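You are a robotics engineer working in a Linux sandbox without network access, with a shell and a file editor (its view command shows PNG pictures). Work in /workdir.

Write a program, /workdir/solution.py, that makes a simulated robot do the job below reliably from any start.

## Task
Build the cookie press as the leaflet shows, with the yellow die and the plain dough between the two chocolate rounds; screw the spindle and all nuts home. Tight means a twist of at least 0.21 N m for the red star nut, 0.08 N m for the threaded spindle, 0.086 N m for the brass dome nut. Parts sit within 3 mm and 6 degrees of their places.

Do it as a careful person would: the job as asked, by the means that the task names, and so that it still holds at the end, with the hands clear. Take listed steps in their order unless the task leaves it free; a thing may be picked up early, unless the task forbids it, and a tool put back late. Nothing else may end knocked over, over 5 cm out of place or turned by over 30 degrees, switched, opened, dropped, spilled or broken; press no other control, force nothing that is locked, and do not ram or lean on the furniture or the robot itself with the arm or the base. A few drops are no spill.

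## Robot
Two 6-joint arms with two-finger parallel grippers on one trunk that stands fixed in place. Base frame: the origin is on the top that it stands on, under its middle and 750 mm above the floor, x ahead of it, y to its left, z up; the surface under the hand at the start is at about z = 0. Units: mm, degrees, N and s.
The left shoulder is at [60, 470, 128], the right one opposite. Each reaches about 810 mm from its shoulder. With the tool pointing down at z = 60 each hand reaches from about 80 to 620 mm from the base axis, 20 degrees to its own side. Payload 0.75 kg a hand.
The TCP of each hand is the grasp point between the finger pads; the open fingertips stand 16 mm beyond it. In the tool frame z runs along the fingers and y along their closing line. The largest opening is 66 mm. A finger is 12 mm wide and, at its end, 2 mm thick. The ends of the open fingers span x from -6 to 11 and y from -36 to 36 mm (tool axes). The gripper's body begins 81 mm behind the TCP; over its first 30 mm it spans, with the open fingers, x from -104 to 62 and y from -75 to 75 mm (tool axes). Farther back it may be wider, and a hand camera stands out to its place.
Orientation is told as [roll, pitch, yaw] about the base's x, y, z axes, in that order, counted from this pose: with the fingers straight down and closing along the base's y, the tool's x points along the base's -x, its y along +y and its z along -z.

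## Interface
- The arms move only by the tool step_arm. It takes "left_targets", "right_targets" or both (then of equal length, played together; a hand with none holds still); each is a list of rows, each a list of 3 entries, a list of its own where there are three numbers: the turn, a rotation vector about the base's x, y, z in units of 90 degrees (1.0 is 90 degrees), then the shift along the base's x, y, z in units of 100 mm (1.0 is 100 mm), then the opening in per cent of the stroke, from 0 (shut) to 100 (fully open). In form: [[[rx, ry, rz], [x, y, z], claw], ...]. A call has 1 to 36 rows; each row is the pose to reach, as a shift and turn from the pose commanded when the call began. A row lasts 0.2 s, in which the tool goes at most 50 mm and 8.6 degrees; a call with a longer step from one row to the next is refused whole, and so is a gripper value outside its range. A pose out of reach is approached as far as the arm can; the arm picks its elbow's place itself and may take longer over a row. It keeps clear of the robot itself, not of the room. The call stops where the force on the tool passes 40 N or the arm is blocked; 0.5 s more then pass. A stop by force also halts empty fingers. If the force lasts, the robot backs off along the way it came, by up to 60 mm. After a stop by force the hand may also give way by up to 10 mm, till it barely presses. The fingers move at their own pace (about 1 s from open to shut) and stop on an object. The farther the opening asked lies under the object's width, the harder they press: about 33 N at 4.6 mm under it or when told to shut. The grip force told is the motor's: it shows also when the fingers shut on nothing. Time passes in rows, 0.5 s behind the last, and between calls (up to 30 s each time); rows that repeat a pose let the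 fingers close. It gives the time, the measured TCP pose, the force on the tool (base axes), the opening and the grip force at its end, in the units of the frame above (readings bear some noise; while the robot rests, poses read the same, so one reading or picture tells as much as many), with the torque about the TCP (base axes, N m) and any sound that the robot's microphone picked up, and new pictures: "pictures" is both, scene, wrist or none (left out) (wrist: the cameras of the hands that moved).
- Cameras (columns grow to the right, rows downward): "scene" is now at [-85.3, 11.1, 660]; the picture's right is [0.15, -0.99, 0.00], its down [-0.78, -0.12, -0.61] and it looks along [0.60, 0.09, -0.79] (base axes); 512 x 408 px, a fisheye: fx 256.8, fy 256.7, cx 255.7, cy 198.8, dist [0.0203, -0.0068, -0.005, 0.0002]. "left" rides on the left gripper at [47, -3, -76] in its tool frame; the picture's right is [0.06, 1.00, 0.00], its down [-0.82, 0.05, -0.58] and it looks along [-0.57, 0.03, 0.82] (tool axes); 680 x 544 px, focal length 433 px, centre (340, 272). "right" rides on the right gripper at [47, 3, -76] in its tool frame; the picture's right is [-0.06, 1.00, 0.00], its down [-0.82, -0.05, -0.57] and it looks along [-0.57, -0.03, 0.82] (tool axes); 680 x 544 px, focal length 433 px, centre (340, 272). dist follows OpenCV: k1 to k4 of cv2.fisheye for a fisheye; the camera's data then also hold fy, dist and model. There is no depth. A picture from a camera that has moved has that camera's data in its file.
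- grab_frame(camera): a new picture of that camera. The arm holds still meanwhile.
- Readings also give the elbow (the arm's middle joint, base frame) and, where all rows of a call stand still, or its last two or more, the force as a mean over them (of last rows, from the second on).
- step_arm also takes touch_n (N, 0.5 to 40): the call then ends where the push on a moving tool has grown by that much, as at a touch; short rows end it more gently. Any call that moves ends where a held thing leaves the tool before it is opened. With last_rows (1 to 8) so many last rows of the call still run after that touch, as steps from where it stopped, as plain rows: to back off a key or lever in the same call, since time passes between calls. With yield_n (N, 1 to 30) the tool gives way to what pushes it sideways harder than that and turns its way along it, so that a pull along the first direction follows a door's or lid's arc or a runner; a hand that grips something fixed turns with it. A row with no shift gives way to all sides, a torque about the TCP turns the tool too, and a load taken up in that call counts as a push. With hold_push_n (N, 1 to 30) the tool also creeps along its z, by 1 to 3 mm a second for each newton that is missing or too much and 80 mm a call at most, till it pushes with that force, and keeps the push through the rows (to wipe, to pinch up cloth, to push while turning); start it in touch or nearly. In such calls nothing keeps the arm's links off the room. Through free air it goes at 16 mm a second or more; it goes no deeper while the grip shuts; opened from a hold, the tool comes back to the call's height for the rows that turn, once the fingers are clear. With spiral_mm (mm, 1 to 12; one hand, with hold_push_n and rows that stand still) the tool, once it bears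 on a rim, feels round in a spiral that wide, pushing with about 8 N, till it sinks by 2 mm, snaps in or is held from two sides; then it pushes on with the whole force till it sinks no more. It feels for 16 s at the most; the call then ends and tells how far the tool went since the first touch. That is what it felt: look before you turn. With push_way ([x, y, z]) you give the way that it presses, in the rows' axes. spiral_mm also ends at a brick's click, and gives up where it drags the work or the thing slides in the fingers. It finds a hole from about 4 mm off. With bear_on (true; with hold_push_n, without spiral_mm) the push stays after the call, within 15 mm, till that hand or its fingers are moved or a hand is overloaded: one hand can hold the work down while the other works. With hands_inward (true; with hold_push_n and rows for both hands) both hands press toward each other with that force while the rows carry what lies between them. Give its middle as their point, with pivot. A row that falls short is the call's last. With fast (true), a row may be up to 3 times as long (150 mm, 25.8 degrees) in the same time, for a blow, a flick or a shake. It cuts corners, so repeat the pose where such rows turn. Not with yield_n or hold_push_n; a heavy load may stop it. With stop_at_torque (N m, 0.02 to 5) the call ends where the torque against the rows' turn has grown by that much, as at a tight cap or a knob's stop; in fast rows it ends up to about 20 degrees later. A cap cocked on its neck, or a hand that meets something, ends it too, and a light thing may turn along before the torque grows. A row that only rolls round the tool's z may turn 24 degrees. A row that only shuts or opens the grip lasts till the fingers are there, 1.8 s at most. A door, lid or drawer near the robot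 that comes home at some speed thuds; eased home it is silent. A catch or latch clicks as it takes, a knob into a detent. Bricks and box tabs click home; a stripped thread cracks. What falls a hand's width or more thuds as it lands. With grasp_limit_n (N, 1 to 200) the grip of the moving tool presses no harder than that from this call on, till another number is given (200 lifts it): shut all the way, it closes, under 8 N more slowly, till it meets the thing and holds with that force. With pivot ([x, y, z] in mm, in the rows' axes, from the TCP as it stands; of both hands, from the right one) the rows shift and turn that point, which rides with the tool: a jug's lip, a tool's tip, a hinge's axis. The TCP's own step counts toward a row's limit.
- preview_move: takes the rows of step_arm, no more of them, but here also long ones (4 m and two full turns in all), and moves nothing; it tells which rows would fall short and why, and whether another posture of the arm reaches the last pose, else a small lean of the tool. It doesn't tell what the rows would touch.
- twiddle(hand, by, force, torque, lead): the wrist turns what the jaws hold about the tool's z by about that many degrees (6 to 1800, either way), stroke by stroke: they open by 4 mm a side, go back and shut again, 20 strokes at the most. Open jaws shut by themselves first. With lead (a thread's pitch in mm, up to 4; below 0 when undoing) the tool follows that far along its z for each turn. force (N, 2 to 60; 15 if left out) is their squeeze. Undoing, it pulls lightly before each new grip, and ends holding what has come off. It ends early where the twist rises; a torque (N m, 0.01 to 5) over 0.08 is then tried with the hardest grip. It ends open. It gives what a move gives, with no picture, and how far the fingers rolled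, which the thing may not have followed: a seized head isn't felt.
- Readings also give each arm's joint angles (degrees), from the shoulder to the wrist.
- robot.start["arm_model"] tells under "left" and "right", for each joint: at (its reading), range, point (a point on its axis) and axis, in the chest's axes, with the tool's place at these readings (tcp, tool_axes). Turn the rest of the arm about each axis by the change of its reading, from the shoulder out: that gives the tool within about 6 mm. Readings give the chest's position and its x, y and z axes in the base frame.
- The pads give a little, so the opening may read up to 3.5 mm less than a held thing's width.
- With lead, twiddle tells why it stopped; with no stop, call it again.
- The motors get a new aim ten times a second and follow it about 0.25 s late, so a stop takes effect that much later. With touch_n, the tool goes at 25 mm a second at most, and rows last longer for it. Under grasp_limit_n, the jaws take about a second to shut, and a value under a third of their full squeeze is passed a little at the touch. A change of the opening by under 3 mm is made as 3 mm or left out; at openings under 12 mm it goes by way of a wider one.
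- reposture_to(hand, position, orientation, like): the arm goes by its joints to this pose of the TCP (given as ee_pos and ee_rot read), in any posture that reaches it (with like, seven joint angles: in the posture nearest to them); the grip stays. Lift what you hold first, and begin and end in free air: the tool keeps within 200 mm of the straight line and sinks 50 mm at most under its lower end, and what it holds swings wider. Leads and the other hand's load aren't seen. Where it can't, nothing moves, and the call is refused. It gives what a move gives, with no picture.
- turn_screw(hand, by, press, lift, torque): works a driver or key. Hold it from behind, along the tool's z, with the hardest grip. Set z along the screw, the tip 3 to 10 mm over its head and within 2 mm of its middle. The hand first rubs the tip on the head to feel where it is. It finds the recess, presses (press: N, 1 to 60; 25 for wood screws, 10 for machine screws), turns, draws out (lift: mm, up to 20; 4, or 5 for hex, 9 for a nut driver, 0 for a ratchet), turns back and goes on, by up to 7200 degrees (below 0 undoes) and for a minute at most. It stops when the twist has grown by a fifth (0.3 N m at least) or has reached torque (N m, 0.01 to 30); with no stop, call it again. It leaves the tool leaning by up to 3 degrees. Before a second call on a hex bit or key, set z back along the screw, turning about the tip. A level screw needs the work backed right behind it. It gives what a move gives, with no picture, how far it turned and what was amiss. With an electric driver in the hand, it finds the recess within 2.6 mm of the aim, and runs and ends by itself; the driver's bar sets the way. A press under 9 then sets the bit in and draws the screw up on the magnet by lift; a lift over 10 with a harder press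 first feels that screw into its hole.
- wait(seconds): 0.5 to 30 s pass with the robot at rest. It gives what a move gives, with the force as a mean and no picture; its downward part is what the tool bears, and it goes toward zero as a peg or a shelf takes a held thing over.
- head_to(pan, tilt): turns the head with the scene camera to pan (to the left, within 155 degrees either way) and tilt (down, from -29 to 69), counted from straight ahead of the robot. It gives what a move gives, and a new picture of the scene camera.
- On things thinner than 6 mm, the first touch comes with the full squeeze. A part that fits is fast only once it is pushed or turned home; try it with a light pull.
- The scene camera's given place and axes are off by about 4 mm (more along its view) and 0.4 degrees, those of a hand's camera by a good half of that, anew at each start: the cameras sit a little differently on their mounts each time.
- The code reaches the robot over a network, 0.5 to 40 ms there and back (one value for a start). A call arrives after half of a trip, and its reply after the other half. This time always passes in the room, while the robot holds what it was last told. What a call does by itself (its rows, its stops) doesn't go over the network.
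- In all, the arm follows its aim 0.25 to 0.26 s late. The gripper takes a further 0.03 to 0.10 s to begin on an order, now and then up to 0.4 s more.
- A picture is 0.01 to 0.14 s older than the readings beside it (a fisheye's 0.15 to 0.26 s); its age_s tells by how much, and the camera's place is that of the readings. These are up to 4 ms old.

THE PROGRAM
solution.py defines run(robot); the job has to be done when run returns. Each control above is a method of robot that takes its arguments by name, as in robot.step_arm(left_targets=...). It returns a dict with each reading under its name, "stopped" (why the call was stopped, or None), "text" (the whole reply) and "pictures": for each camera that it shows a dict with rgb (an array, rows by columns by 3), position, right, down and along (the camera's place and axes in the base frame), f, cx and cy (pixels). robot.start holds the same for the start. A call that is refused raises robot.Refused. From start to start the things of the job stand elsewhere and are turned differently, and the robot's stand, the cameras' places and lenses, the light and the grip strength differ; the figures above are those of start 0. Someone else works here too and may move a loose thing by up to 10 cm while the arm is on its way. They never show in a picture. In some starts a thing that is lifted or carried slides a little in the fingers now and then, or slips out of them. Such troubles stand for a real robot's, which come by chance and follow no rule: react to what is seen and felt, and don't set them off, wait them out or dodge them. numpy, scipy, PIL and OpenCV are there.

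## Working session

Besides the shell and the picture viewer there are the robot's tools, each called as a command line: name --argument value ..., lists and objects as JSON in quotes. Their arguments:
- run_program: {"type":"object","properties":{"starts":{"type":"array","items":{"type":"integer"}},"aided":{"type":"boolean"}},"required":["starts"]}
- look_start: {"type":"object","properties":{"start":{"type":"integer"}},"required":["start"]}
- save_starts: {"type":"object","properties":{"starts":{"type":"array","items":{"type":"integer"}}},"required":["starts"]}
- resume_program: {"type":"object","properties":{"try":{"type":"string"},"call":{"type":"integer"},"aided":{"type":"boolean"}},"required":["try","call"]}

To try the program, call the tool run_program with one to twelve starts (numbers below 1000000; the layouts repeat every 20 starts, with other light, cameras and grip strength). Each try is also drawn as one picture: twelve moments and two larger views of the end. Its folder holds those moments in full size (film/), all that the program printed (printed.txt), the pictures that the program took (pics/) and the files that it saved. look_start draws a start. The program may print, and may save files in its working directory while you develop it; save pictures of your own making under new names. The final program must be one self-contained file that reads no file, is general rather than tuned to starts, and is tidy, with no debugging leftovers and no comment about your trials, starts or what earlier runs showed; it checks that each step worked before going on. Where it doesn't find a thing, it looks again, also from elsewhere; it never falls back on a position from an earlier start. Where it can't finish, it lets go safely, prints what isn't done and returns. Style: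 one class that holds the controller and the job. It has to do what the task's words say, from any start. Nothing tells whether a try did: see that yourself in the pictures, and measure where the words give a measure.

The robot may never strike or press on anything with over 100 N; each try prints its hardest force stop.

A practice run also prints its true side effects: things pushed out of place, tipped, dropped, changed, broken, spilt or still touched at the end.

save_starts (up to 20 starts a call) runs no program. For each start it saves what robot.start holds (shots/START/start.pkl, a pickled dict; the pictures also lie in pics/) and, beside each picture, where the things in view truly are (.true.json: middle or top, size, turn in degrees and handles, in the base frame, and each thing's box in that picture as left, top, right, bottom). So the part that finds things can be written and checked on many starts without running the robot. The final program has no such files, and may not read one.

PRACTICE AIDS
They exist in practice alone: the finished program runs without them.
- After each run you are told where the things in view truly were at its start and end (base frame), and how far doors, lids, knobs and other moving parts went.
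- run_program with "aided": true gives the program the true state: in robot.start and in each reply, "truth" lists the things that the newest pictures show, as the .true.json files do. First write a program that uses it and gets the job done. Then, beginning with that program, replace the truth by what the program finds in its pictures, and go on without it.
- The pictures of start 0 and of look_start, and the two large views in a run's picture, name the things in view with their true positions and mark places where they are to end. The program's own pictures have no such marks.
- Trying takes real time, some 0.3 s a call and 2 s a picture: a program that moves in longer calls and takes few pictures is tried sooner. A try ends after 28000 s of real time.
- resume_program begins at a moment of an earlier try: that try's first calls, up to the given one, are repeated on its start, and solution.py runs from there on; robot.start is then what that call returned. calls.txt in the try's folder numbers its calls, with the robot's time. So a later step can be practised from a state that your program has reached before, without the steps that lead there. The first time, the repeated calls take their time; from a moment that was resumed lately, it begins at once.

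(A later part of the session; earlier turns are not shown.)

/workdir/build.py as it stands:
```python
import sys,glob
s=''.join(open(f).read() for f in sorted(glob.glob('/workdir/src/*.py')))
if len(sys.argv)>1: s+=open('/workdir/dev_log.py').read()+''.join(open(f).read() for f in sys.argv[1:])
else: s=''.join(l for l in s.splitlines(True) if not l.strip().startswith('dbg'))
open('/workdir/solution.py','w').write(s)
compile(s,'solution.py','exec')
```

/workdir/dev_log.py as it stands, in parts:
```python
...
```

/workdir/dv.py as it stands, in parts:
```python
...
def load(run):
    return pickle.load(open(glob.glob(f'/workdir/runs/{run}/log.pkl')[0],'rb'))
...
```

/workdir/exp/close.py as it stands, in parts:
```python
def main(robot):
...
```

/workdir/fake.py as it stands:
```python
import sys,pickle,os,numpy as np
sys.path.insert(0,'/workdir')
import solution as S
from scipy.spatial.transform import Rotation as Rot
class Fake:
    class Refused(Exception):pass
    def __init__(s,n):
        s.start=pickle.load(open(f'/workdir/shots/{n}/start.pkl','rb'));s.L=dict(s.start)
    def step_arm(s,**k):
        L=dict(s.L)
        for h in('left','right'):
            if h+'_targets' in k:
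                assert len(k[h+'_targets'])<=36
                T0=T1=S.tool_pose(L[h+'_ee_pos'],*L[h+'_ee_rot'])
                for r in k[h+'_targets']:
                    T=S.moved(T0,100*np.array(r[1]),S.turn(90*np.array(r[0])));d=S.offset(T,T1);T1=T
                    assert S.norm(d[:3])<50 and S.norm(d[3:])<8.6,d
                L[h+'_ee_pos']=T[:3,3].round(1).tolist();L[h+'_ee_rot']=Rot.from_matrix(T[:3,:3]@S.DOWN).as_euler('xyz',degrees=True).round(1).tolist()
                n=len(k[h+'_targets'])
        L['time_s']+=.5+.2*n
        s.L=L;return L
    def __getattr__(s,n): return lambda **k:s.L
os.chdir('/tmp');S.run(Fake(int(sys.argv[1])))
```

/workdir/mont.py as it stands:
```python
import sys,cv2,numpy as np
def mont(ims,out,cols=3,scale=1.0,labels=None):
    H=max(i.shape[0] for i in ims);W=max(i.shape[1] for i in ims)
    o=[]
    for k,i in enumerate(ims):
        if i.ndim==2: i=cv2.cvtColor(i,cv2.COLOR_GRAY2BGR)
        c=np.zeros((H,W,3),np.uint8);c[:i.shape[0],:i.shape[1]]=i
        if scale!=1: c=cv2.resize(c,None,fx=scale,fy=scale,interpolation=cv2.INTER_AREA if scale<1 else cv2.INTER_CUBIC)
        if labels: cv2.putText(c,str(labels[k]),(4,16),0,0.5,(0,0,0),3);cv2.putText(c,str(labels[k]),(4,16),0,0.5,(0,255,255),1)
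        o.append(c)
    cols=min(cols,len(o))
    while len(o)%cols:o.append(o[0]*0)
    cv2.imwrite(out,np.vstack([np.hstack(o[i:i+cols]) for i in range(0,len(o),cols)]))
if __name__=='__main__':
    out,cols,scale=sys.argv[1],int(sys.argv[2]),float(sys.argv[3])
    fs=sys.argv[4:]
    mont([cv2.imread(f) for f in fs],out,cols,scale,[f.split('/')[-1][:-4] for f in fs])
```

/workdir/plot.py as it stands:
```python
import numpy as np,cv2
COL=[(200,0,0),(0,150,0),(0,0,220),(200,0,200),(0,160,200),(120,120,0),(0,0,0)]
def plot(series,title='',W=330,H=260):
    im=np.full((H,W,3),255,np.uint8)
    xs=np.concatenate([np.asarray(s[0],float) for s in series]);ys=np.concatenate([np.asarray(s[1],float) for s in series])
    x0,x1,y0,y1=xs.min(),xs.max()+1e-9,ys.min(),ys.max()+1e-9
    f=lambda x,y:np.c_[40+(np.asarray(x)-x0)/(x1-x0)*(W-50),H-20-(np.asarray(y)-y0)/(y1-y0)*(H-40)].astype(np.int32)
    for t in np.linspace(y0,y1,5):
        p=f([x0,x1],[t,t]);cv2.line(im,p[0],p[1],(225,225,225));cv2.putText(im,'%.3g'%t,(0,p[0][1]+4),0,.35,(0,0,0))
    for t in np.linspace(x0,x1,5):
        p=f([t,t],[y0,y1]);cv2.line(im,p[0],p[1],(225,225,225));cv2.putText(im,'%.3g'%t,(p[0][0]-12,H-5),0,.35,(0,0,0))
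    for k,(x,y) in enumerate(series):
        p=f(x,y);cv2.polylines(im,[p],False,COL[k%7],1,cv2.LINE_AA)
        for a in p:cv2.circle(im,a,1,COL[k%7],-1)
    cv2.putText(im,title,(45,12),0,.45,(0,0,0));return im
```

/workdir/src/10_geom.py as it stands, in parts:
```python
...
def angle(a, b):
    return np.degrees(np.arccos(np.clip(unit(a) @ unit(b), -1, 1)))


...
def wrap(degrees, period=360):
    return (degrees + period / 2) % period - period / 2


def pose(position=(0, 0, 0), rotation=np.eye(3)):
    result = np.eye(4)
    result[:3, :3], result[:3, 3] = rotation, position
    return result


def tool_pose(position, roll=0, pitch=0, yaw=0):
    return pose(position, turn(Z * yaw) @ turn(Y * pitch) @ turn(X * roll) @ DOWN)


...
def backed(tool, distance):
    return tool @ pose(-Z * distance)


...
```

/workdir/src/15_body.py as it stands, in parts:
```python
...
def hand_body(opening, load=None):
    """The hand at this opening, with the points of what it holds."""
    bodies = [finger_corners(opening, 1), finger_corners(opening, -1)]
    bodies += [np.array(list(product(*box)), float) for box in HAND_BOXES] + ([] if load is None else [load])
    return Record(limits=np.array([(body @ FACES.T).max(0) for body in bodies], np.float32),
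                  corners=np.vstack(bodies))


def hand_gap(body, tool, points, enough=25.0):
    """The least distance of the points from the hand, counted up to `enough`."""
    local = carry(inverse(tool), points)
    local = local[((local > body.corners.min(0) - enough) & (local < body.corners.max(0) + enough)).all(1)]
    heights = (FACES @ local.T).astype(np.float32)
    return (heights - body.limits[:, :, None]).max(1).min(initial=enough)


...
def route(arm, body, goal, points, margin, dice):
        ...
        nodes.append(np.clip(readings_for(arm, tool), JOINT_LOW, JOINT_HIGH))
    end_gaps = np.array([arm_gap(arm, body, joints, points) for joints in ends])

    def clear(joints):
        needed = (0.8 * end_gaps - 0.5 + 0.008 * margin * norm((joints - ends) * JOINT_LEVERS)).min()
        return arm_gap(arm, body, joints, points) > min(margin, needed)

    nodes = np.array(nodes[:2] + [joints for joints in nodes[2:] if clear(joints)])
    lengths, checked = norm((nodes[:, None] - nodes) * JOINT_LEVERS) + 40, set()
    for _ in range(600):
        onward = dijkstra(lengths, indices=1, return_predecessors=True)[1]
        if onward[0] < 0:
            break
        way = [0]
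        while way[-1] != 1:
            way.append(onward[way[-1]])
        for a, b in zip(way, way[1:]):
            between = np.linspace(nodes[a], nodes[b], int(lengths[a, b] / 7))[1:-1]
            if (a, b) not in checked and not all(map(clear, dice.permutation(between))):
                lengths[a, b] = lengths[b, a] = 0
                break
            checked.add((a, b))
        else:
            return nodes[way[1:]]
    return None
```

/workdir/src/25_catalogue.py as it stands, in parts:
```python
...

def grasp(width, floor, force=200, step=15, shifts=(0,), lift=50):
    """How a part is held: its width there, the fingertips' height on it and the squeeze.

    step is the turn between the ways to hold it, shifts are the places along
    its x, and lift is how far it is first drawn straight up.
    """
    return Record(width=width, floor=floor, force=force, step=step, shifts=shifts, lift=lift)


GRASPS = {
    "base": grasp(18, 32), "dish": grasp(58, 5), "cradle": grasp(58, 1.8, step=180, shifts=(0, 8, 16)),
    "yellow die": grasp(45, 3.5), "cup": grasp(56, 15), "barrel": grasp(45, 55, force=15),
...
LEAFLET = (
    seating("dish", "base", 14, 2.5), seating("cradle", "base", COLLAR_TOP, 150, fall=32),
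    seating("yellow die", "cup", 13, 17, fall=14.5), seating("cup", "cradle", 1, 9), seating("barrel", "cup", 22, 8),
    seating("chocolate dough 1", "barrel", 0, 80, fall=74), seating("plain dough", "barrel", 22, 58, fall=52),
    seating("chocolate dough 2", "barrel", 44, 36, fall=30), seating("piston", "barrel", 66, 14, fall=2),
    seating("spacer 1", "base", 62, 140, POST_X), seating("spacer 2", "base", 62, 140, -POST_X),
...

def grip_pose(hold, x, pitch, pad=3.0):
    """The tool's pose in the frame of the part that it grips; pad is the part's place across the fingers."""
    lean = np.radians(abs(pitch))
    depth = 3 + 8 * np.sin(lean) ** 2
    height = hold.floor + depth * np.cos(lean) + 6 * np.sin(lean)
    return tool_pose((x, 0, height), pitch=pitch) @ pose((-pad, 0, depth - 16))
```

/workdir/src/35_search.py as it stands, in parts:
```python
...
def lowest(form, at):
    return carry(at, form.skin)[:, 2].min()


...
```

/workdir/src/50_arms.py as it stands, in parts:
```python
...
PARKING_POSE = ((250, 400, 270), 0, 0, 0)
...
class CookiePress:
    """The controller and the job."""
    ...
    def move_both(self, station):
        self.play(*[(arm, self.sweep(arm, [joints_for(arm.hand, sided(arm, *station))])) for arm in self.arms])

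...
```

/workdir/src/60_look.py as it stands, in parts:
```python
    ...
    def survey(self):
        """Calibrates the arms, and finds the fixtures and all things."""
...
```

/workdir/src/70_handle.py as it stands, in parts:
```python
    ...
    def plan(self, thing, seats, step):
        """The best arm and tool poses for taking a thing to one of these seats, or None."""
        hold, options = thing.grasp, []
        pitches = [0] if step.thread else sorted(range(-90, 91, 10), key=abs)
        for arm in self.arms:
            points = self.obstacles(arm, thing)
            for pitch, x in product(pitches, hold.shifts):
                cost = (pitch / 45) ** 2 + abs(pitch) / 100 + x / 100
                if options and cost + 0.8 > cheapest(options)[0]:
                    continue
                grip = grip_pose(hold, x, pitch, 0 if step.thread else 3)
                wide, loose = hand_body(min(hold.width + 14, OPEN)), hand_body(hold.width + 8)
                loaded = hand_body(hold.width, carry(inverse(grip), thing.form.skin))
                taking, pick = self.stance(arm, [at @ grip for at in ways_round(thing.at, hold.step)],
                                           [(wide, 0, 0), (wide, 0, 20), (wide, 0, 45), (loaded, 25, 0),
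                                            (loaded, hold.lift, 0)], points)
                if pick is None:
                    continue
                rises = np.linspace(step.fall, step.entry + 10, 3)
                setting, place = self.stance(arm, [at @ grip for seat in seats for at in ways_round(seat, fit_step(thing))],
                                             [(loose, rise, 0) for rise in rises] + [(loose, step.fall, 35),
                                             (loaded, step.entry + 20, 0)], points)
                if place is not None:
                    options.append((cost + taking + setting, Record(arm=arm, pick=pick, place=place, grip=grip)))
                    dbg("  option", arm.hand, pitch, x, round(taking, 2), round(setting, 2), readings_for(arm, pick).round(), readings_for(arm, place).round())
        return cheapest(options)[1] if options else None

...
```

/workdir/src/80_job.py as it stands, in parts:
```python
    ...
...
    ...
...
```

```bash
    def let_go(self, arm):
        self.relax(arm)
        thing, arm.load = arm.load, None
        self.set_fingers(arm, thing.grasp.width + 8)
        self.glide(arm, backed(arm.tool, 35), 12)

    def seat_of(self, step):
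        return self.things[step.onto].at @ step.place

    def aim(self, arm, seat, like):
        """The tool pose, turned about like the given one, at which the load is on a seat."""
        spin = heading((inverse(seat) @ like @ arm.hold)[:3, 0])
        if fit_step(arm.load) == 180:
            spin -= wrap(spin, 180)
        return spun(seat, spin) @ inverse(arm.hold)

    def sight(self, arm, step, hover):
        """Looks past the load at what it is to go onto, from both sides, and at the load itself."""
        target, load = self.things[step.onto], arm.load
        mouth = carry(self.seat_of(step), Z * step.entry)
        rim = carry(target.at, target.form.edges[:, :3])
        rim = rim[(np.abs(rim[:, 2] - mouth[2]) < 2) & (norm(rim - mouth) < load.form.radius + 12)][::2]
        body, points = hand_body(arm.width, carry(arm.hold, load.form.skin)), self.obstacles(arm)
        view, views = self.look(arm)[0], []
        self.measure_load(arm, [view])
        mount = inverse(arm.tool) @ view.camera
        for side in (1, -1):
            options = []
            for aside, ahead, rise in product((12, 25, 45), (0, 15, 30), (0, 25, 60, 110)):
                tool = moved(hover, side * aside * hover[:3, 1] + ahead * np.cross(hover[:3, 1], Z) + Z * rise)
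                joints = readings_for(arm, tool)
                if joint_room(joints) > 0 and arm_gap(arm, body, joints, points) > 7:
                    view.camera = tool @ mount
                    seen = in_sight(view, rim, [(load.form, tool @ arm.hold)]).mean()
                    options.append((norm([aside - 25, ahead, rise]) / 200 - seen, tool))
                    dbg_skip("  sight", aside, ahead, rise, seen)
            self.travel(arm, cheapest(options + [(1, hover)])[1])
            views += self.look(arm)
            self.measure_load(arm, views[-1:])
            hide(views[-1], load.form, load.at)
        self.put(load, pose(-Z * 1e3))
        seen = self.track_upright(target, views)
        self.note(self.reply)
        if not seen:
            raise Setback(f"the {target.name} is no longer there")

    def set_in(self, arm, step, like):
        """Lines the load up with its seat and feels it down as far as the hand goes."""
        self.travel(arm, moved(like, Z * (step.entry + 20)))
        for attempt, shift in enumerate([(0, 0), (0, 0), *circle(1.5, 3), *circle(1.8, 3, 60)]):
            if attempt in (0, 1, 5):
                self.sight(arm, step, moved(self.aim(arm, self.seat_of(step), like), Z * (step.entry + 14)))
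            tool = moved(self.aim(arm, self.seat_of(step), like), (*shift, 0))
            tip = arm.hold[:3, 3]
            self.travel(arm, moved(tool, Z * (step.entry + 7)))
            self.settle(arm, moved(tool, Z * (step.entry + 2.5)), tip)
            inside = step.entry - 6 if step.thread else max(step.fall, step.entry - 6)
            left = self.feel(arm, moved(tool, Z * inside), tip, 2.5) + inside
            if left < inside + 1 and not step.thread:
                left = self.feel(arm, moved(tool, Z * step.fall), tip, 7) + step.fall
            dbg("set in", step.part, attempt, "left", round(left, 1), "depth", round(step.entry - left, 1))
            if left < (step.entry - 1 if step.thread else step.fall + 1.5):
                return
            self.relax(arm)
            self.glide(arm, moved(arm.tool, Z * (step.entry + 10 - left)), 10)
        raise Setback(f"the {step.part} does not go in")

    def bring(self, thing, step):
        """Takes a thing to its seat, by way of a stand or the table where one grip won't do."""
        plan = self.plan(thing, [self.seat_of(step)], step)
        if not plan:
            self.hand_on(thing)
            plan = self.plan(thing, [self.seat_of(step)], step)
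        if not plan:
            raise Setback(f"no grip takes the {thing.name} to its place")
        self.lift(plan, thing)
        self.set_in(plan.arm, step, plan.place)
        return plan.arm

    def lift(self, plan, thing):
        self.grip(plan.arm, thing, plan.pick)
        self.glide(plan.arm, moved(plan.arm.tool, Z * thing.grasp.lift), 14)

    def hand_on(self, thing):
        """Stands a thing upright where it can be gripped from above."""
        if thing.name == STAND.part:
            step, seats = STAND, [self.seat_of(STAND)]
        else:
            step, seats = seating(thing.name, None, 0, 0), [pose(place) for place in self.free_places(thing)]
        plan = self.plan(thing, seats, step)
        if not plan:
            raise Setback(f"the {thing.name} cannot be gripped")
        arm = plan.arm
        self.lift(plan, thing)
        if step is STAND:
            self.set_in(arm, step, plan.place)
        else:
            self.travel(arm, moved(plan.place, Z * 20))
            self.measure_load(arm, self.look(arm))
            self.feel(arm, self.aim(arm, plan.place @ inverse(plan.grip), plan.place), arm.hold[:3, 3], 6)
        self.let_go(arm)
        self.inspect(thing, self.look(arm))

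    def free_places(self, thing):
        """A few clear places on the table, as near as may be to both arms."""
        places, points = grid(range(110, 400, 15), range(-150, 200, 15), [0]), self.obstacles(self.arms[0], thing)
        room = np.array([(norm((points - place)[:, :2]) - 0.25 * points[:, 2]).min() for place in places])
        reach = np.max([norm(places - SHOULDER[hand]) + 40 * SIDE[hand] for hand in HANDS], 0)
        return places[np.argsort(reach - 8 * np.minimum(room, thing.form.radius + 25))[:3]]

    def inspect(self, thing, views=()):
        """Sees from two sides how a thing that was let go has come to rest."""
        views = list(views)
        while len(views) < 2:
            views += self.look_at(middle_of(thing.form, thing.at), views, thing)
        return self.track(thing, views, [1.5, 1.5, 1.5, 1.5, 1.5, 10], [3, 3, 5, 6, 6, 20])

E
cat > src/80_job.py <<'E'
    # ---- the job

    def fetch_base(self):
        """Slides the base by a collar to where both arms work on it, with its posts one behind the other."""
        base = self.things["base"]
        for _ in range(4):
            if norm(base.at[:3, 3] - WORK_SPOT) < 20 and abs(wrap(heading(base.at[:3, 0]), 180)) < 12:
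                return
            _, arm, tools = cheapest(self.slides(base), "the base cannot be slid")
            dbg("slide", arm.hand, readings_for(arm, tools[0]).round(), readings_for(arm, tools[-1]).round())
            self.grip(arm, base, tools[0])
            path = [arm.joints] + [readings_for(arm, tool) for tool in tools[1:]]
            self.play((arm, paced(arm.hand, path, 12)))
            dbg("slid", offset(tools[-1], arm.tool), arm.strain, self.reply[arm.hand + "_ft_force"])
            arm.strain = np.zeros(6)
            self.let_go(arm)
            base.at = pose(base.at[:3, 3] * [1, 1, 0], turn(Z * heading(base.at[:3, 0])))
            self.glide(arm, moved(backed(arm.tool, 30), Z * 30))
            self.hunt(base)
        raise Setback("the base does not come to the work spot")

    def slides(self, base):
        """The ways to slide the base: cost, arm and tool poses."""
        hand, slab = hand_body(base.grasp.width + 14), hand_body(0, base.form.skin)
        slab.limits = slab.limits[-1:]
        around = [self.obstacles(arm, base) for arm in self.arms]
        for flip, end, wait in product((0, 180), (0, 180), (0, 0.3, 0.55)):
            first, last = spun(base.at, flip) @ pose(-X * POST_X), spun(pose(WORK_SPOT), end) @ pose(-X * POST_X)
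            change, collars = np.r_[last[:3, 3] - first[:3, 3], 0, 0, wrap(end - heading(first[:3, 0]))], []
            for share in np.linspace(0, 1, 16):
                late = max(0, share - wait) / (1 - wait)
                collars.append(stepped(first, change * [share, late, 0, 0, 0, late]))
            gap = min(hand_gap(slab, collar @ pose(X * POST_X), around[0], 15) for collar in collars[2:-1])
            cost = abs(change[5]) / 90 + unit(change[:3]) @ first[:3, 0] + wait - gap / 8
            if abs(change[5]) > 125:
                continue
            for (arm, points), pitch, yaw in product(zip(self.arms, around), (-50, -60), range(0, 360, 15)):
                grip = spun(pose(), yaw) @ grip_pose(base.grasp, 0, pitch)
                tools = [collar @ grip for collar in collars]
                stations = [readings_for(arm, tool) for tool in (*tools[::3], backed(tools[0], 45), backed(tools[-1], 65))]
                room = min(map(joint_room, stations))
                if room > 0:
                    gap = min(hand_gap(hand, pose(-X * POST_X) @ grip, base.form.skin) * 3,
                              *(arm_gap(arm, hand, joints, points) for joints in stations))
                    if gap > 5:
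                        yield cost + 3 / (room + 3) + 5 / gap + np.abs(stations)[:, 3].max() / 300, arm, tools

    def fit_part(self, step):
        thing, target = self.things[step.part], self.things[step.onto]
        arm = self.bring(thing, step)
        if step.thread:
            self.screw(arm, step)
        self.let_go(arm)
        self.put(thing, spun(self.seat_of(step), heading((inverse(self.seat_of(step)) @ thing.at)[:3, 0])))
        self.inspect(thing, self.look(arm))
        dbg("seated", step.part, offset(thing.at, self.seat_of(step)))
        thing.parent = target.name

    def screw(self, arm, step):
        raise Setback("no screwing yet")

E
python - <<'E'
p='/workdir/src/50_arms.py';s=open(p).read()
s=s.replace('''def sided(''','''def cheapest(options, failure="no way to do it"):
    """The option whose first entry is least."""
    best = min(options, key=lambda option: option[0], default=None)
    if best is None:
        raise Setback(failure)
    return best


def ways_round(at, step):
    """A part's pose, spun to each of the ways that it can be gripped."""
    if abs(at[2, 2]) < 0.5:
        return [spun(at, heading(at[2, :2]) + spin) for spin in (0, 180)]
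    return [spun(at, spin) for spin in range(0, 360, step)]


def fit_step(thing):
    """The turn between the ways that a part can be fitted."""
    return 180 if thing.form.repeat == 180 else 10


def sided(''',1)
open(p,'w').write(s)
p='/workdir/src/30_vision.py';s=open(p).read()
s=s.replace('''def colour_cast(''','''def hide(view, form, at):
    """Masks out of a view what a thing covers."""
    if form.colour != "clear":
        pixels = grid(range(0, view.free.shape[0], 4), range(0, view.free.shape[1], 4), [0])[:, 1::-1]
        eye, back = view.camera[:3, 3], inverse(at)
        covered = hidden(form.solids, carry(back, eye), carry(back, eye + 500 * rays(view, pixels)))
        bare = np.ones_like(view.free)
        bare[::4, ::4] = ~covered.reshape(bare[::4, ::4].shape)
        view.free = view.free * cv2.erode(bare, np.ones((13, 13)))


def colour_cast(''')
open(p,'w').write(s)
p='/workdir/dev_log.py';s=open(p).read()
s=s.replace('''def run(robot):''','''import os
FITS=[]
def dbg_skip(*a): pass
def dbg_fit(s,thing,views,score,at):
    n=len(ROBOT.log)-1
    dbg('fit',thing.name,round(score,2),offset(at,thing.at),at[:3,3])
    FITS.append((n,thing.name,thing.at,at,score,{k:t.at for k,t in s.things.items()},[(v.call,v.arm.hand,v.camera,v.tool,v.arm.cast,cv2.imencode('.png',v.free)[1]) for v in views]))
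def dbg_state(s,k):
    d={a:b for a,b in s.__dict__.items() if a not in('robot','reply')}
    d['things']={n:Record(**dict(t.__dict__,form=None,grasp=None)) for n,t in s.things.items()}
    d['arms']=[Record(**dict(a.__dict__,load=a.load and a.load.name)) for a in s.arms]
    pickle.dump(d,open('state%s.pkl'%k,'wb'));dbg('STATE',k,'call',len(ROBOT.log)-1)
def restore(s,blob):
    import base64,zlib
    s.__dict__.update(pickle.loads(zlib.decompress(base64.b85decode(blob))))
    for n,t in s.things.items(): k=n.rstrip(' 12');t.form=FORMS[k];t.grasp=GRASPS.get(k)
    for a in s.arms: a.load=a.load and s.things[a.load]
    s.note(s.reply)
_vf=CookiePress.view_from
def _view_from(s,arm):
    v=_vf(s,arm);v.call=len(ROBOT.log)-1;return v
CookiePress.view_from=_view_from
def run(robot):''').replace("finally: pickle.dump(ROBOT.log,open('log.pkl','wb'))","finally: pickle.dump(ROBOT.log,open('log.pkl','wb'));pickle.dump(FITS,open('fits.pkl','wb'))")
open(p,'w').write(s)
E
cat > exp/feas.py <<'E'
# planning feasibility on detected layouts, no robot
import dv
from dv import *
R=pickle.load(open('/tmp/det.pkl','rb'))
def world(n):
    if os.path.exists(f'/tmp/w{n}.pkl'): return pickle.load(open(f'/tmp/w{n}.pkl','rb'))
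    V,P,T=cal(n);F=[robot_points(),leaflet_points(P,np.random.default_rng(0))]
    for colour,height in (("board or mat",10),("cloth",30),("cloth",50)):
        p=coloured_points(V,colour,height)
        for o in R[n]:
            f=FORMS[o[0]]
            if f.colour!='teal' and lowest(f,o[6])<height-5: p=p[norm((p-middle_of(f,o[6]))[:,:2])>f.radius+height/4]
        F.append(p)
    pickle.dump(F,open(f'/tmp/w{n}.pkl','wb'));return F
def work(n):
    dv.dbg=lambda *a:0
    s=CookiePress(Record(start=pickle.load(open(f'shots/{n}/start.pkl','rb'))));s.fixtures=np.vstack(world(n));out=[]
    for o in R[n]:
        k=o[0];names=[x.part for x in LEAFLET if x.part.startswith(k) and x.part not in s.things] or [k];at=o[6].copy();at[2,3]-=wrap(lowest(FORMS[k],at),10)*(angle(at[:3,2],Z)<2)
        s.things[names[0]]=Record(name=names[0],form=FORMS[k],grasp=GRASPS.get(k),at=at,parent=None)
    b=s.things['base'];t=time.time();o=list(s.slides(b))
    if o: c,arm,tools=cheapest(o);out.append('%s%.1f'%(arm.hand[0],c))
    else: out.append('NONE')
    b.at=pose(WORK_SPOT,turn(Z*(n*7%21-10)))
    def d(p): return 'NONE' if not p else '%s%d'%(p.arm.hand[0],round(np.degrees(np.arctan2(-p.grip[0,2],-p.grip[2,2]))))
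    for st in LEAFLET:
        th=s.things[st.part];p=s.plan(th,[s.seat_of(st)],st);txt=''
        if not p:
            st2,seats=(STAND,[s.seat_of(STAND)]) if st.part=='spindle' else (seating(th.name,None,0,0),[pose(x) for x in s.free_places(th)])
            q=s.plan(th,seats,st2);txt=d(q)+'>'
            if q: s.put(th,q.place@inverse(q.grip));p=s.plan(th,[s.seat_of(st)],st)
        out.append(txt+d(p));s.put(th,s.seat_of(st));th.parent=st.onto
    return out+['%.0fs'%(time.time()-t)]
from multiprocessing import Pool
N=[int(a) for a in sys.argv[1:]] or NS;O=Pool(2).map(work,N,1);print(N)
for k,row in zip(['base']+[s.part for s in LEAFLET]+['t'],zip(*O)): print('%-12s'%k[:12],*['%-10s'%x for x in row])
E
time ./py exp/feas.py
```

```text
(1, 2, 4, 5, 7, 8, 9, 14, 15, 16)
base         l0.1       l-2.1      l-0.2      l0.5       l-0.3      r-0.8      l-2.0      r-1.8      l-1.9      l-2.2     
dish         r0         r0         l0         l0         r0         r0         r0         r0         r0         r0        
cradle       l0>NONE    l0>NONE    l0>NONE    l0>NONE    l0>NONE    l-10>NONE  l0>NONE    l0>NONE    l0>NONE    l0>NONE   
yellow die   r-10       r-10       r-10       r-10       r0         r0         r-10       r0         r-10       r-10      
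cup          r0         r0         r0         r0         r0         r0         r0         r0         r0         r0        
barrel       r-10       r-10       r-10       r-10       r-10       r-10       r-10       r-10       r-10       r-10      
chocolate do r-10       r-10       r-10       r-10       r-10       r-10       r-10       r-10       r-10       r-10      
plain dough  r-10       r-10       r-10       r-10       r-10       r-10       r-10       r-10       r-10       r-10      
chocolate do r-10       r-10       r-10       r-10       r-10       r-10       r-10       r-10       r-10       r-10      
piston       r-10       r-20       r-10       r-10       r-10       r-10       r-20       r-10       r-10       r-10      
spacer 1     l-10       l-10       l-10       l-10       l-10       l-10       l-10       l-10       l-10       l-10      
spacer 2     l-10       l-10       l-10       l-10       l-10       l-10       l-10       l-10       l-10       l-10      
bridge       l0         l0         l0         l0         l0         l0         l0         l0         l0         l0        
star nut 1   l0         l0         l0         l0         l0         l0         l0         l0         l0         l0        
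star nut 2   l0         l0         l0         l0         l0         l0         l0         l0         l0         l0        
spindle      l-40>l0    NONE>NONE  l20>l0     l30>l0     l0         l60>l0     l30>l0     l40>l0     l30>l0     l50>l0    
hand grip    l0         l-10       l0         l0         l0         l0         l-10       l0         l0         l0        
dome nut     r-10>l0    r-10>l0    r-10>l0    r-10>l0    r-10>l0    r0>l0      r-10>l0    r-10>l0    r-10>l0    r-10>l0   
t            20s        19s        21s        21s        21s        17s        18s        19s        20s        20s       
real	1m52.764s
user	3m37.055s
sys	0m4.059s
```

```bash
cd /workdir && sed -i 's/(loaded, 25, 0),/(loose, 25, 0),/' src/70_handle.py && cat > /tmp/a.py <<'E'
from dv import *
pts=FORMS['base'].skin;b=hand_body(66)
for margin in(2.5,):
  for pitch in range(-40,41,5):
    row=[]
    for x in range(-24,33,4):
        g=grip_pose(GRASPS['cradle'],x,pitch)
        row.append(next((f for f in range(150,-1,-2) if hand_gap(b,pose(Z*(52+f))@g,pts)<margin),-2)+2)
    print(pitch,row)
E
./py /tmp/a.py
```

```text
-40 [96, 100, 102, 104, 104, 104, 100, 94, 98, 102, 106, 108, 112, 116, 116]
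-35 [96, 98, 100, 100, 100, 96, 90, 92, 94, 98, 100, 102, 106, 108, 108]
-30 [94, 96, 96, 96, 90, 84, 86, 88, 90, 92, 96, 98, 100, 100, 100]
-25 [92, 92, 92, 86, 78, 80, 82, 84, 86, 88, 90, 92, 92, 92, 90]
-20 [88, 88, 80, 74, 76, 78, 80, 80, 82, 84, 86, 86, 86, 82, 70]
-15 [84, 70, 72, 72, 74, 74, 76, 76, 78, 78, 78, 78, 68, 54, 24]
-10 [68, 68, 68, 70, 70, 70, 72, 72, 72, 72, 68, 46, 28, 30, 30]
-5 [64, 66, 66, 66, 66, 66, 66, 66, 66, 32, 32, 34, 42, 44, 44]
0 [62, 62, 62, 62, 62, 62, 62, 38, 38, 38, 48, 48, 48, 48, 48]
5 [58, 58, 58, 56, 56, 44, 42, 42, 52, 52, 52, 52, 50, 72, 82]
10 [54, 52, 52, 50, 48, 48, 56, 56, 56, 56, 54, 64, 84, 84, 84]
15 [58, 56, 54, 54, 60, 60, 60, 60, 58, 62, 78, 88, 88, 88, 86]
20 [62, 62, 66, 66, 66, 66, 64, 62, 76, 86, 90, 90, 90, 90, 88]
25 [70, 74, 72, 72, 70, 70, 74, 82, 92, 94, 94, 94, 92, 90, 88]
30 [80, 80, 78, 76, 74, 82, 88, 96, 98, 98, 98, 96, 94, 92, 90]
35 [88, 86, 82, 82, 88, 94, 100, 104, 104, 104, 100, 98, 96, 92, 90]
40 [94, 90, 88, 94, 100, 104, 108, 108, 108, 106, 102, 100, 96, 92, 90]
```

```bash
cd /workdir && python - <<'E'
p='src/25_catalogue.py';s=open(p).read()
s=s.replace("shifts=(0, 8, 16)","x=8").replace("fall=32","fall=39").replace("shifts=(0,)","x=0").replace("shifts=shifts","x=x").replace("shifts are the places along\n    its x,","x is the place along it,\n   ")
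s=s.replace("def grip_pose(hold, x, pitch","def grip_pose(hold, pitch").replace("tool_pose((x, 0, height)","tool_pose((hold.x, 0, height)")
open(p,'w').write(s)
p='src/70_handle.py';s=open(p).read()
s=s.replace("for pitch, x in product(pitches, hold.shifts):","for pitch in pitches:").replace(" + x / 100","").replace("grip_pose(hold, x, pitch","grip_pose(hold, pitch")
open(p,'w').write(s)
p='src/80_job.py';s=open(p).read()
s=s.replace("grip_pose(base.grasp, 0, pitch)","grip_pose(base.grasp, pitch)")
open(p,'w').write(s)
E
cat > mk.py <<'E'
# python mk.py FIRST LAST [run_dir]  : dev build running steps FIRST..LAST (-1 = base), resuming from run_dir/stateFIRST.pkl
import sys,os,zlib,base64,re
a,b=int(sys.argv[1]),int(sys.argv[2])
s='def main(robot):\n    s=CookiePress(robot)\n'
if len(sys.argv)>3:
    d='runs/'+sys.argv[3]
    s+='    restore(s,%r)\n'%base64.b85encode(zlib.compress(open(f'{d}/state{a}.pkl','rb').read())).decode()
    print(re.findall(r'STATE %d .*'%a,open(d+'/log.txt').read()))
else: s+='    s.survey()\n'
s+=f'''    for k in range({a},{b}+1):
        dbg_state(s,k)
        s.fetch_base() if k<0 else s.fit_part(LEAFLET[k])
    dbg_state(s,{b}+1)
'''
open('/tmp/main.py','w').write(s);os.system('python build.py /tmp/main.py')
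E
./py exp/feas.py 2 5 | grep -E 'cradle|spindle'; python mk.py -1 3
```

```text
multiprocessing.pool.RemoteTraceback: 
"""
Traceback (most recent call last):
  File "/workdir/exp/feas.py", line 27, in work
    th=s.things[st.part];p=s.plan(th,[s.seat_of(st)],st);txt=''
                           ~~~~~~^^^^^^^^^^^^^^^^^^^^^^^
  File "/workdir/solution.py", line 1336, in plan
NameError: name 'x' is not defined. Did you mean: 'X'?
"""

The above exception was the direct cause of the following exception:

Traceback (most recent call last):
  File "/workdir/exp/feas.py", line 35, in <module>
    N=[int(a) for a in sys.argv[1:]] or NS;O=Pool(2).map(work,N,1);print(N)
                                             ~~~~~~~~~~~^^^^^^^^^^
NameError: name 'x' is not defined
```

```bash
cd /workdir && sed -i 's/arm.hand, pitch, x, round/arm.hand, pitch, round/' src/70_handle.py && ./py exp/feas.py 2 5 | grep -E 'cradle|spindle'; python mk.py -1 3; python -m pyflakes solution.py 2>&1 | head
```

```text
cradle       l0         l0        
spindle      l30>l0     l30>l0    
python3.13: No module named pyflakes
```

```bash
cd /workdir && cat > exp/dry.py <<'E'
def main(robot):
    global polish
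    import sys
    n=int(sys.argv[1]);s=CookiePress(robot);F=pickle.load(open(f'/tmp/w{n}.pkl','rb'));s.fixtures=np.vstack(F);s.leaflet=F[1]
    for o in pickle.load(open('/tmp/det.pkl','rb'))[n]:
        k=o[0];names=[x.part for x in LEAFLET if x.part.startswith(k) and x.part not in s.things] or [k];at=o[6].copy();at[2,3]-=wrap(lowest(FORMS[k],at),10)*(angle(at[:3,2],Z)<2)
        s.things[names[0]]=Record(name=names[0],form=FORMS[k],grasp=GRASPS.get(k),at=at,parent=None)
    polish=lambda v,f,at,*a,**k:(1,at);s.search=lambda *a:True
    s.move_both(PARKING_POSE);s.fetch_base();dbg_state(s,0)
    s.screw=lambda *a:0
    for st in LEAFLET: s.fit_part(st)
E
python build.py exp/dry.py && time ./py fake.py 4; grep -v '^\[[0-9]* [0-9]*s\]   ' /tmp/log.txt | grep -E 'seated|slide|Error|travel .* (5|10) [0-9] ' | cut -c1-120
```

```text
9, in run
    try: main(ROBOT)
         ~~~~^^^^^^^
  File "/workdir/solution.py", line 1600, in main
    s.move_both(PARKING_POSE);s.fetch_base();dbg_state(s,0)
                              ~~~~~~~~~~~~^^
  File "/workdir/solution.py", line 1489, in fetch_base
    self.grip(arm, base, tools[0])
    ~~~~~~~~~^^^^^^^^^^^^^^^^^^^^^
  File "/workdir/solution.py", line 1345, in grip
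    self.travel(arm, backed(tool, 45))
    ~~~~~~~~~~~^^^^^^^^^^^^^^^^^^^^^^^
  File "/workdir/solution.py", line 1136, in travel
    raise Setback("no free way for the arm")
solution.Setback: no free way for the arm

[1 3s] slide left [-33.  18.  29. -45.  76. 141.] [-64.  20.  25. -61.  60. 126.]
real	0m15.792s
user	0m15.673s
sys	0m0.072s
```

```bash
cd /workdir && wc -l src/* && python - <<'E'
s=open('solution.py').read()
s=s.replace("    lengths, checked =","    print(end_gaps,len(nodes),ends)\n    lengths, checked =").replace("    return None\n\n\n# ---","    print(_)\n    return None\n\n\n# ---")
open('solution.py','w').write(s)
E
./py fake.py 4 | head -12
```

```text
  178 src/10_geom.py
   90 src/15_body.py
   80 src/20_parts.py
   89 src/25_catalogue.py
  227 src/30_vision.py
  154 src/35_search.py
  117 src/40_calib.py
  206 src/50_arms.py
  151 src/60_look.py
  186 src/70_handle.py
   61 src/80_job.py
 1539 total
[ 25.   -10.56] 126 [[-19.98 -29.41  19.73   0.06  99.8  -20.07]
 [-28.08  16.02  24.11 -41.49  83.41 138.65]]
304
[ 25.   -10.56] 145 [[-19.98 -29.41  19.73   0.06  99.8  -20.07]
 [-28.08  16.02  24.11 -41.49  83.41 138.65]]
209
[ 25.   -10.56] 148 [[-19.98 -29.41  19.73   0.06  99.8  -20.07]
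 [-28.08  16.02  24.11 -41.49  83.41 138.65]]
161
1, in run
    try: main(ROBOT)
         ~~~~^^^^^^^
```

```bash
cd /workdir && python - <<'E'
p='src/80_job.py';s=open(p).read()
s=s.replace("min(hand_gap(hand, pose(-X * POST_X) @ grip, base.form.skin) * 3,","min(*(3 * hand_gap(hand, backed(pose(-X * POST_X) @ grip, back), base.form.skin)\n                                for back in (0, 20, 45, 70)),")
open(p,'w').write(s)
s=open('fake.py').read()
s=s.replace("                n=len(k[h+'_targets'])","                n=len(k[h+'_targets']);L[h+'_gripper_width']=r[2]*.66 or L[h+'_gripper_width']-(14 if L[h+'_gripper_width']<65 else 10)")
open('fake.py','w').write(s)
E
python build.py exp/dry.py && time ./py fake.py 4; grep -v '^\[[0-9]* [0-9]*s\]   ' /tmp/log.txt | grep -E 'seated|slide|Error|travel .* (5|10) [0-9] ' | cut -c1-120
```

```text
Traceback (most recent call last):
  File "/workdir/solution.py", line 1590, in run
    try: main(ROBOT)
         ~~~~^^^^^^^
  File "/workdir/solution.py", line 1601, in main
    s.move_both(PARKING_POSE);s.fetch_base();dbg_state(s,0)
                              ~~~~~~~~~~~~^^
  File "/workdir/solution.py", line 1497, in fetch_base
    self.hunt(base)
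    ~~~~~~~~~^^^^^^
  File "/workdir/solution.py", line 1267, in hunt
    for place in [last] * (thing.at[2, 3] > -5) + places:
                 ~~~~~~~^~~~~~~~~~~~~~~~~~~~~~~
TypeError: can't multiply sequence by non-int of type 'numpy.bool'

[1 3s] slide left [-27.  18.  37. -59.  74. 146.] [-62.  18.  37. -85.  56. 139.]
TypeError: can't multiply sequence by non-int of type 'numpy.bool'
real	0m4.076s
user	0m3.947s
sys	0m0.120s
```

```bash
cd /workdir && sed -i 's/for place in \[last\] \* (thing.at\[2, 3\] > -5) + places:/for place in [last] + places if thing.at[2, 3] > -50 else places:/' src/60_look.py; python build.py exp/dry.py && time ./py fake.py 4; grep -v '^\[[0-9]* [0-9]*s\]   ' /tmp/log.txt | grep -E 'seated|slide|Error|travel .* (5|10) [0-9] ' | cut -c1-120
```

```text
Traceback (most recent call last):
  File "/workdir/solution.py", line 1590, in run
    try: main(ROBOT)
         ~~~~^^^^^^^
  File "/workdir/solution.py", line 1601, in main
    s.move_both(PARKING_POSE);s.fetch_base();dbg_state(s,0)
                                             ~~~~~~~~~^^^^^
  File "/workdir/solution.py", line 1575, in dbg_state
    pickle.dump(d,open('state%s.pkl'%k,'wb'));dbg('STATE',k,'call',len(ROBOT.log)-1)
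    ~~~~~~~~~~~^^^^^^^^^^^^^^^^^^^^^^^^^^^^^^
AttributeError: Can't get local object 'main.<locals>.<lambda>'

[1 3s] slide left [-27.  18.  37. -59.  74. 146.] [-62.  18.  37. -85.  56. 139.]
AttributeError: Can't get local object 'main.<locals>.<lambda>'
real	0m4.933s
user	0m4.828s
sys	0m0.096s
```

```bash
cd /workdir && sed -i 's/s.search=lambda/CookiePress.search=lambda/' exp/dry.py; python build.py exp/dry.py && time ./py fake.py 4; grep -v '^\[[0-9]* [0-9]*s\]   ' /tmp/log.txt | grep -E 'seated|slide|Error|travel .* (5|10) [0-9] ' | cut -c1-120
```

```text
Traceback (most recent call last):
  File "/workdir/solution.py", line 1590, in run
    try: main(ROBOT)
         ~~~~^^^^^^^
  File "/workdir/solution.py", line 1603, in main
    for st in LEAFLET: s.fit_part(st)
                       ~~~~~~~~~~^^^^
  File "/workdir/solution.py", line 1529, in fit_part
    arm = self.bring(thing, step)
  File "/workdir/solution.py", line 1436, in bring
    raise Setback(f"no grip takes the {thing.name} to its place")
solution.Setback: no grip takes the dome nut to its place

[1 3s] slide left [-27.  18.  37. -59.  74. 146.] [-62.  18.  37. -85.  56. 139.]
[34 46s] travel left 10 4 [-77.  20.   7.   0.  64. -37.]
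[36 51s] travel left 10 2 [-74.  11.  -1.  -0.  80. -34.]
[38 54s] travel left 10 2 [-78.  21.   5.  -0.  63. -38.]
[48 64s] travel left 10 2 [-76.  15.  -3.  -9.  83. -61.]
[50 68s] seated dish [0.   0.   0.   0.   0.   5.03]
[92 111s] seated cradle [   0.      0.      0.      0.      0.   -179.98]
[126 147s] seated yellow die [ 0.    0.    0.   -0.   -0.   50.16]
[162 186s] seated cup [   0.      0.      0.      0.      0.   -169.98]
[197 224s] seated barrel [  0.     0.     0.     0.     0.   -25.14]
[239 266s] seated chocolate dough 1 [ 0.    0.    0.    0.    0.   39.84]
[273 301s] seated plain dough [ 0.    0.    0.    0.    0.   55.28]
[307 337s] seated chocolate dough 2 [ 0.    0.    0.    0.    0.   54.78]
[341 373s] seated piston [   0.      0.      0.      0.      0.   -140.05]
[400 431s] seated spacer 1 [  0.   0.   0.   0.   0. -70.]
[449 480s] travel left 10 3 [-82.  12.  -5. -10.  85. -81.]
[451 488s] seated spacer 2 [  0.     0.     0.     0.     0.   -89.99]
[486 527s] seated bridge [   0.      0.      0.      0.      0.   -179.98]
[528 570s] seated star nut 1 [   0.      0.      0.      0.      0.   -130.17]
[572 621s] seated star nut 2 [  0.     0.     0.     0.     0.   -90.01]
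[639 696s] seated spindle [  0.     0.     0.     0.     0.   -34.94]
[668 728s] seated hand grip [   0.      0.      0.      0.      0.   -160.04]
real	1m35.773s
user	1m33.804s
sys	0m2.159s
```

```bash
cd /workdir && tail -32 /tmp/log.txt | head -22 | cut -c1-150; python mk.py -1 3
```

```text
[668 728s]   option left -50 0.92 0.98 [-50.  52. -32. -51.  39.  72.] [-37.  35.   4. -56.  68. 123.]
[668 728s]   option right -10 0.62 0.76 [45. 29. -3. -0. 54.  0.] [ 63.  48. -36.   1.  67.  -7.]
[668 728s]   option right 10 0.69 1.03 [ 46.  44. -29.  -2.  85. -13.] [ 61.  49. -37.   7.  70. 140.]
[668 728s]   option right -20 0.65 0.7 [45. 24.  8. -0. 38.  0.] [ 63.  42. -22.  -1.  50.   4.]
[668 728s]   option right 20 0.78 1.03 [ 54.  37. -15. -21.  72. -74.] [ 58.  45. -28.  18.  61. 121.]
[668 728s] travel left 18 1 [-20. -29.  19.   0. 100. -20.]
[669 731s] travel right 18 1 [45. 25. -4. -0. 60.  0.]
[671 735s] fit dome nut 1 [0. 0. 0. 0. 0. 0.] [ 413.92 -114.25   10.  ]
[673 737s]   feel [ 1.99  2.52 -9.47  0.21 -0.21 -0.  ] 0.0 [-0.2, 0.4, -0.4]
[674 737s]   feel [ 0.93  0.58  0.43  0.07 -0.35 -0.23] 0.0 [-0.2, 0.4, -0.4]
[674 737s]   settle [ 0.93  0.58  0.43  0.07 -0.35 -0.23]
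[675 738s]   settle [-0.03 -0.06  0.22 -0.14 -0.14 -0.04]
[676 739s] gripped dome nut 25.6 0.1
[677 740s] travel right 18 2 [ 63.  47. -38.   1.  70.  -7.]
[679 744s] fit dome nut 1 [0. 0. 0. 0. 0. 0.] [320.06  60.77  19.9 ]
[680 745s]   feel [ 1.34  2.49 -8.51  0.73 -0.06 -0.  ] 0.0 [-0.2, 0.4, -0.4]
[681 745s]   feel [ 1.86  3.36  2.88  0.91 -0.12 -0.1 ] 0.0 [-0.2, 0.4, -0.4]
[685 749s] travel right 18 1 [ 55.  44. -46.  10.  89. -73.]
[687 752s] fit dome nut 1 [0. 0. 0. 0. 0. 0.] [318.14  56.64  -2.88]
[687 752s] Traceback (most recent call last):
  File "/workdir/solution.py", line 1590, in run
    try: main(ROBOT)
```

run_program --starts '[0,1,7]'

```text
start 0: the program ran to its end; ended at 174 s after 68 calls; force stops 0; side effects: pr base is still touched; picture: runs/009_start0/film.png
truly, at the start (base frame, mm): cookie press base middle [383.0, 96.0, 101.0], turned -152.0 degrees; drip dish middle [311.0, -70.0, 18.0], turned -90.0 degrees; cradle plate middle [307.0, 380.0, 15.0], turned 87.0 degrees; brass die cup middle [389.0, -71.0, 25.0], turned -90.0 degrees; yellow flower die middle [310.0, -214.0, 15.0], turned -90.0 degrees; clear press barrel middle [466.0, -147.0, 50.0], turned -128.0 degrees; chocolate dough round middle [376.0, -156.0, 21.0], turned -68.0 degrees; plain dough round middle [388.0, -215.0, 21.0], turned -90.0 degrees; chocolate dough round middle [387.0, -287.0, 21.0], turned -90.0 degrees; white piston middle [441.0, -218.0, 23.0], turned 93.0 degrees; spacer tube middle [480.0, 450.0, 65.0], turned -90.0 degrees; spacer tube middle [480.0, 395.0, 65.0], turned -90.0 degrees; press bridge middle [393.0, 392.0, 20.0], turned -90.0 degrees; black hand grip middle [470.0, 267.0, 16.0], turned -90.0 degrees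; red star nut middle [310.0, 263.0, 19.0], turned -90.0 degrees; red star nut middle [404.0, 257.0, 19.0], turned -146.0 degrees
truly, at the end (base frame, mm): cookie press base middle [235.0, 121.0, 102.0], turned -154.0 degrees; drip dish middle [311.0, -70.0, 18.0], turned -90.0 degrees; cradle plate middle [307.0, 380.0, 15.0], turned 87.0 degrees; brass die cup middle [389.0, -71.0, 25.0], turned -90.0 degrees; yellow flower die middle [310.0, -214.0, 15.0], turned -90.0 degrees; clear press barrel middle [466.0, -147.0, 50.0], turned -128.0 degrees; chocolate dough round middle [376.0, -156.0, 21.0], turned -68.0 degrees; plain dough round middle [388.0, -215.0, 21.0], turned -90.0 degrees; chocolate dough round middle [387.0, -287.0, 21.0], turned -90.0 degrees; white piston middle [441.0, -218.0, 23.0], turned 93.0 degrees; spacer tube middle [480.0, 450.0, 65.0], turned -90.0 degrees; spacer tube middle [480.0, 395.0, 65.0], turned -90.0 degrees; press bridge middle [393.0, 392.0, 20.0], turned -90.0 degrees; black hand grip middle [470.0, 267.0, 16.0], turned -90.0 degrees; red star nut middle [310.0, 263.0, 19.0], turned -90.0 degrees; red star nut middle [404.0, 257.0, 19.0], turned -146.0 degrees
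Traceback (most recent call last):
  File "solution.py", line 1590, in run
    try: main(ROBOT)
         ~~~~^^^^^^^
  File "solution.py", line 1598, in main
    s.fetch_base() if k<0 else s.fit_part(LEAFLET[k])
    ~~~~~~~~~~~~^^
  File "solution.py", line 1489, in fetch_base
    self.grip(arm, base, tools[0])
    ~~~~~~~~~^^^^^^^^^^^^^^^^^^^^^
  File "solution.py", line 1345, in grip
    self.travel(arm, backed(tool, 45))
    ~~~~~~~~~~~^^^^^^^^^^^^^^^^^^^^^^^
  File "solution.py", line 1136, in travel
    raise Setback("no free way for the arm")
<run_path>.Setback: no free way for the arm

start 1: the program ran to its end; ended at 165 s after 68 calls; force stops 1, the hardest at 40 N; side effects: pr base is still touched; picture: runs/009_start1/film.png
truly, at the start (base frame, mm): cookie press base middle [418.0, 47.0, 101.0], turned -101.0 degrees; drip dish middle [317.0, -117.0, 18.0], turned -90.0 degrees; cradle plate middle [307.0, 366.0, 15.0], turned 85.0 degrees; brass die cup middle [468.0, -196.0, 25.0], turned 168.0 degrees; yellow flower die middle [317.0, -261.0, 15.0], turned -90.0 degrees; clear press barrel middle [473.0, -117.0, 50.0], turned -90.0 degrees; chocolate dough round middle [395.0, -189.0, 21.0], turned -90.0 degrees; plain dough round middle [376.0, -258.0, 21.0], turned 110.0 degrees; chocolate dough round middle [395.0, -333.0, 21.0], turned -90.0 degrees; white piston middle [473.0, -261.0, 23.0], turned -90.0 degrees; spacer tube middle [480.0, 400.0, 65.0], turned -90.0 degrees; spacer tube middle [480.0, 345.0, 65.0], turned -90.0 degrees; press bridge middle [393.0, 342.0, 20.0], turned -90.0 degrees; black hand grip middle [419.0, 484.0, 6.0], turned 83.0 degrees; red star nut middle [329.0, 219.0, 19.0], turned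 54.0 degrees; red star nut middle [442.0, 365.0, 19.0], turned -87.0 degrees
truly, at the end (base frame, mm): cookie press base middle [148.0, 100.0, 106.0], turned 31.0 degrees; drip dish middle [297.0, -141.0, 18.0], turned -84.0 degrees; brass die cup middle [454.0, -206.0, 25.0], turned 174.0 degrees; yellow flower die middle [311.0, -284.0, 15.0], turned -84.0 degrees; clear press barrel middle [451.0, -126.0, 50.0], turned -84.0 degrees; chocolate dough round middle [381.0, -206.0, 21.0], turned -84.0 degrees; plain dough round middle [369.0, -277.0, 21.0], turned 117.0 degrees; chocolate dough round middle [396.0, -350.0, 21.0], turned -84.0 degrees; white piston middle [465.0, -270.0, 23.0], turned -83.0 degrees; spacer tube middle [480.0, 400.0, 65.0], turned -90.0 degrees; spacer tube middle [480.0, 345.0, 65.0], turned -90.0 degrees; press bridge middle [393.0, 342.0, 20.0], turned -90.0 degrees; black hand grip middle [419.0, 484.0, 6.0], turned 83.0 degrees; red star nut middle [329.0, 219.0, 19.0], turned 54.0 degrees; red star nut middle [442.0, 365.0, 19.0], turned -87.0 degrees; threaded spindle middle [382.0, 225.0, 23.0], turned 115.0 degrees
File "solution.py", line 1590, in run
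    try: main(ROBOT)
         ~~~~^^^^^^^
  File "solution.py", line 1598, in main
    s.fetch_base() if k<0 else s.fit_part(LEAFLET[k])
    ~~~~~~~~~~~~^^
  File "solution.py", line 1491, in fetch_base
    self.play((arm, paced(arm.hand, path, 12)))
    ~~~~~~~~~^^^^^^^^^^^^^^^^^^^^^^^^^^^^^^^^^^
  File "solution.py", line 1045, in play
    raise Setback(self.reply["stopped"])
<run_path>.Setback: stopped in row 23 (left hand): the force on the tool passed its limit at 40 N (the readings are from after the stop); the commanded pose is now the measured one

start 7: the program ran to its end; ended at 473 s after 286 calls; force stops 0; side effects: none; picture: runs/009_start7/film.png
truly, at the start (base frame, mm): cookie press base middle [266.0, 104.0, 101.0], turned 117.0 degrees; drip dish middle [250.0, -73.0, 18.0], turned -87.0 degrees; cradle plate middle [265.0, 392.0, 15.0], turned -90.0 degrees; brass die cup middle [328.0, -69.0, 25.0], turned -87.0 degrees; yellow flower die middle [257.0, -217.0, 15.0], turned -87.0 degrees; clear press barrel middle [410.0, -36.0, 50.0], turned 133.0 degrees; chocolate dough round middle [331.0, -141.0, 21.0], turned -87.0 degrees; plain dough round middle [335.0, -213.0, 21.0], turned -87.0 degrees; chocolate dough round middle [338.0, -285.0, 21.0], turned -87.0 degrees; white piston middle [425.0, -139.0, 23.0], turned 15.0 degrees; spacer tube middle [430.0, 450.0, 65.0], turned -90.0 degrees; spacer tube middle [430.0, 395.0, 65.0], turned -90.0 degrees; press bridge middle [343.0, 392.0, 20.0], turned -90.0 degrees; black hand grip middle [420.0, 267.0, 16.0], turned -90.0 degrees; red star nut middle [260.0, 263.0, 19.0], turned -90.0 degrees; red star nut middle [322.0, 263.0, 19.0], turned -90.0 degrees
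truly, at the end (base frame, mm): cookie press base middle [162.0, 60.0, 101.0], turned -179.0 degrees; drip dish middle [162.0, 60.0, 22.0], turned -45.0 degrees; cradle plate middle [162.0, 59.0, 57.0], turned 1.0 degrees; brass die cup middle [162.0, 59.0, 67.0], turned -106.0 degrees; yellow flower die middle [162.0, 58.0, 70.0], turned -90.0 degrees; clear press barrel middle [410.0, -36.0, 50.0], turned 133.0 degrees; chocolate dough round middle [331.0, -141.0, 21.0], turned -87.0 degrees; plain dough round middle [335.0, -213.0, 21.0], turned -87.0 degrees; chocolate dough round middle [338.0, -285.0, 21.0], turned -87.0 degrees; spacer tube middle [430.0, 450.0, 65.0], turned -90.0 degrees; spacer tube middle [430.0, 395.0, 65.0], turned -90.0 degrees; press bridge middle [343.0, 392.0, 20.0], turned -90.0 degrees; black hand grip middle [420.0, 267.0, 16.0], turned -90.0 degrees; red star nut middle [260.0, 263.0, 19.0], turned -90.0 degrees; red star nut middle [322.0, 263.0, 19.0], turned -90.0 degrees; threaded spindle middle [430.0, 330.0, 53.0], turned -90.0 degrees
```

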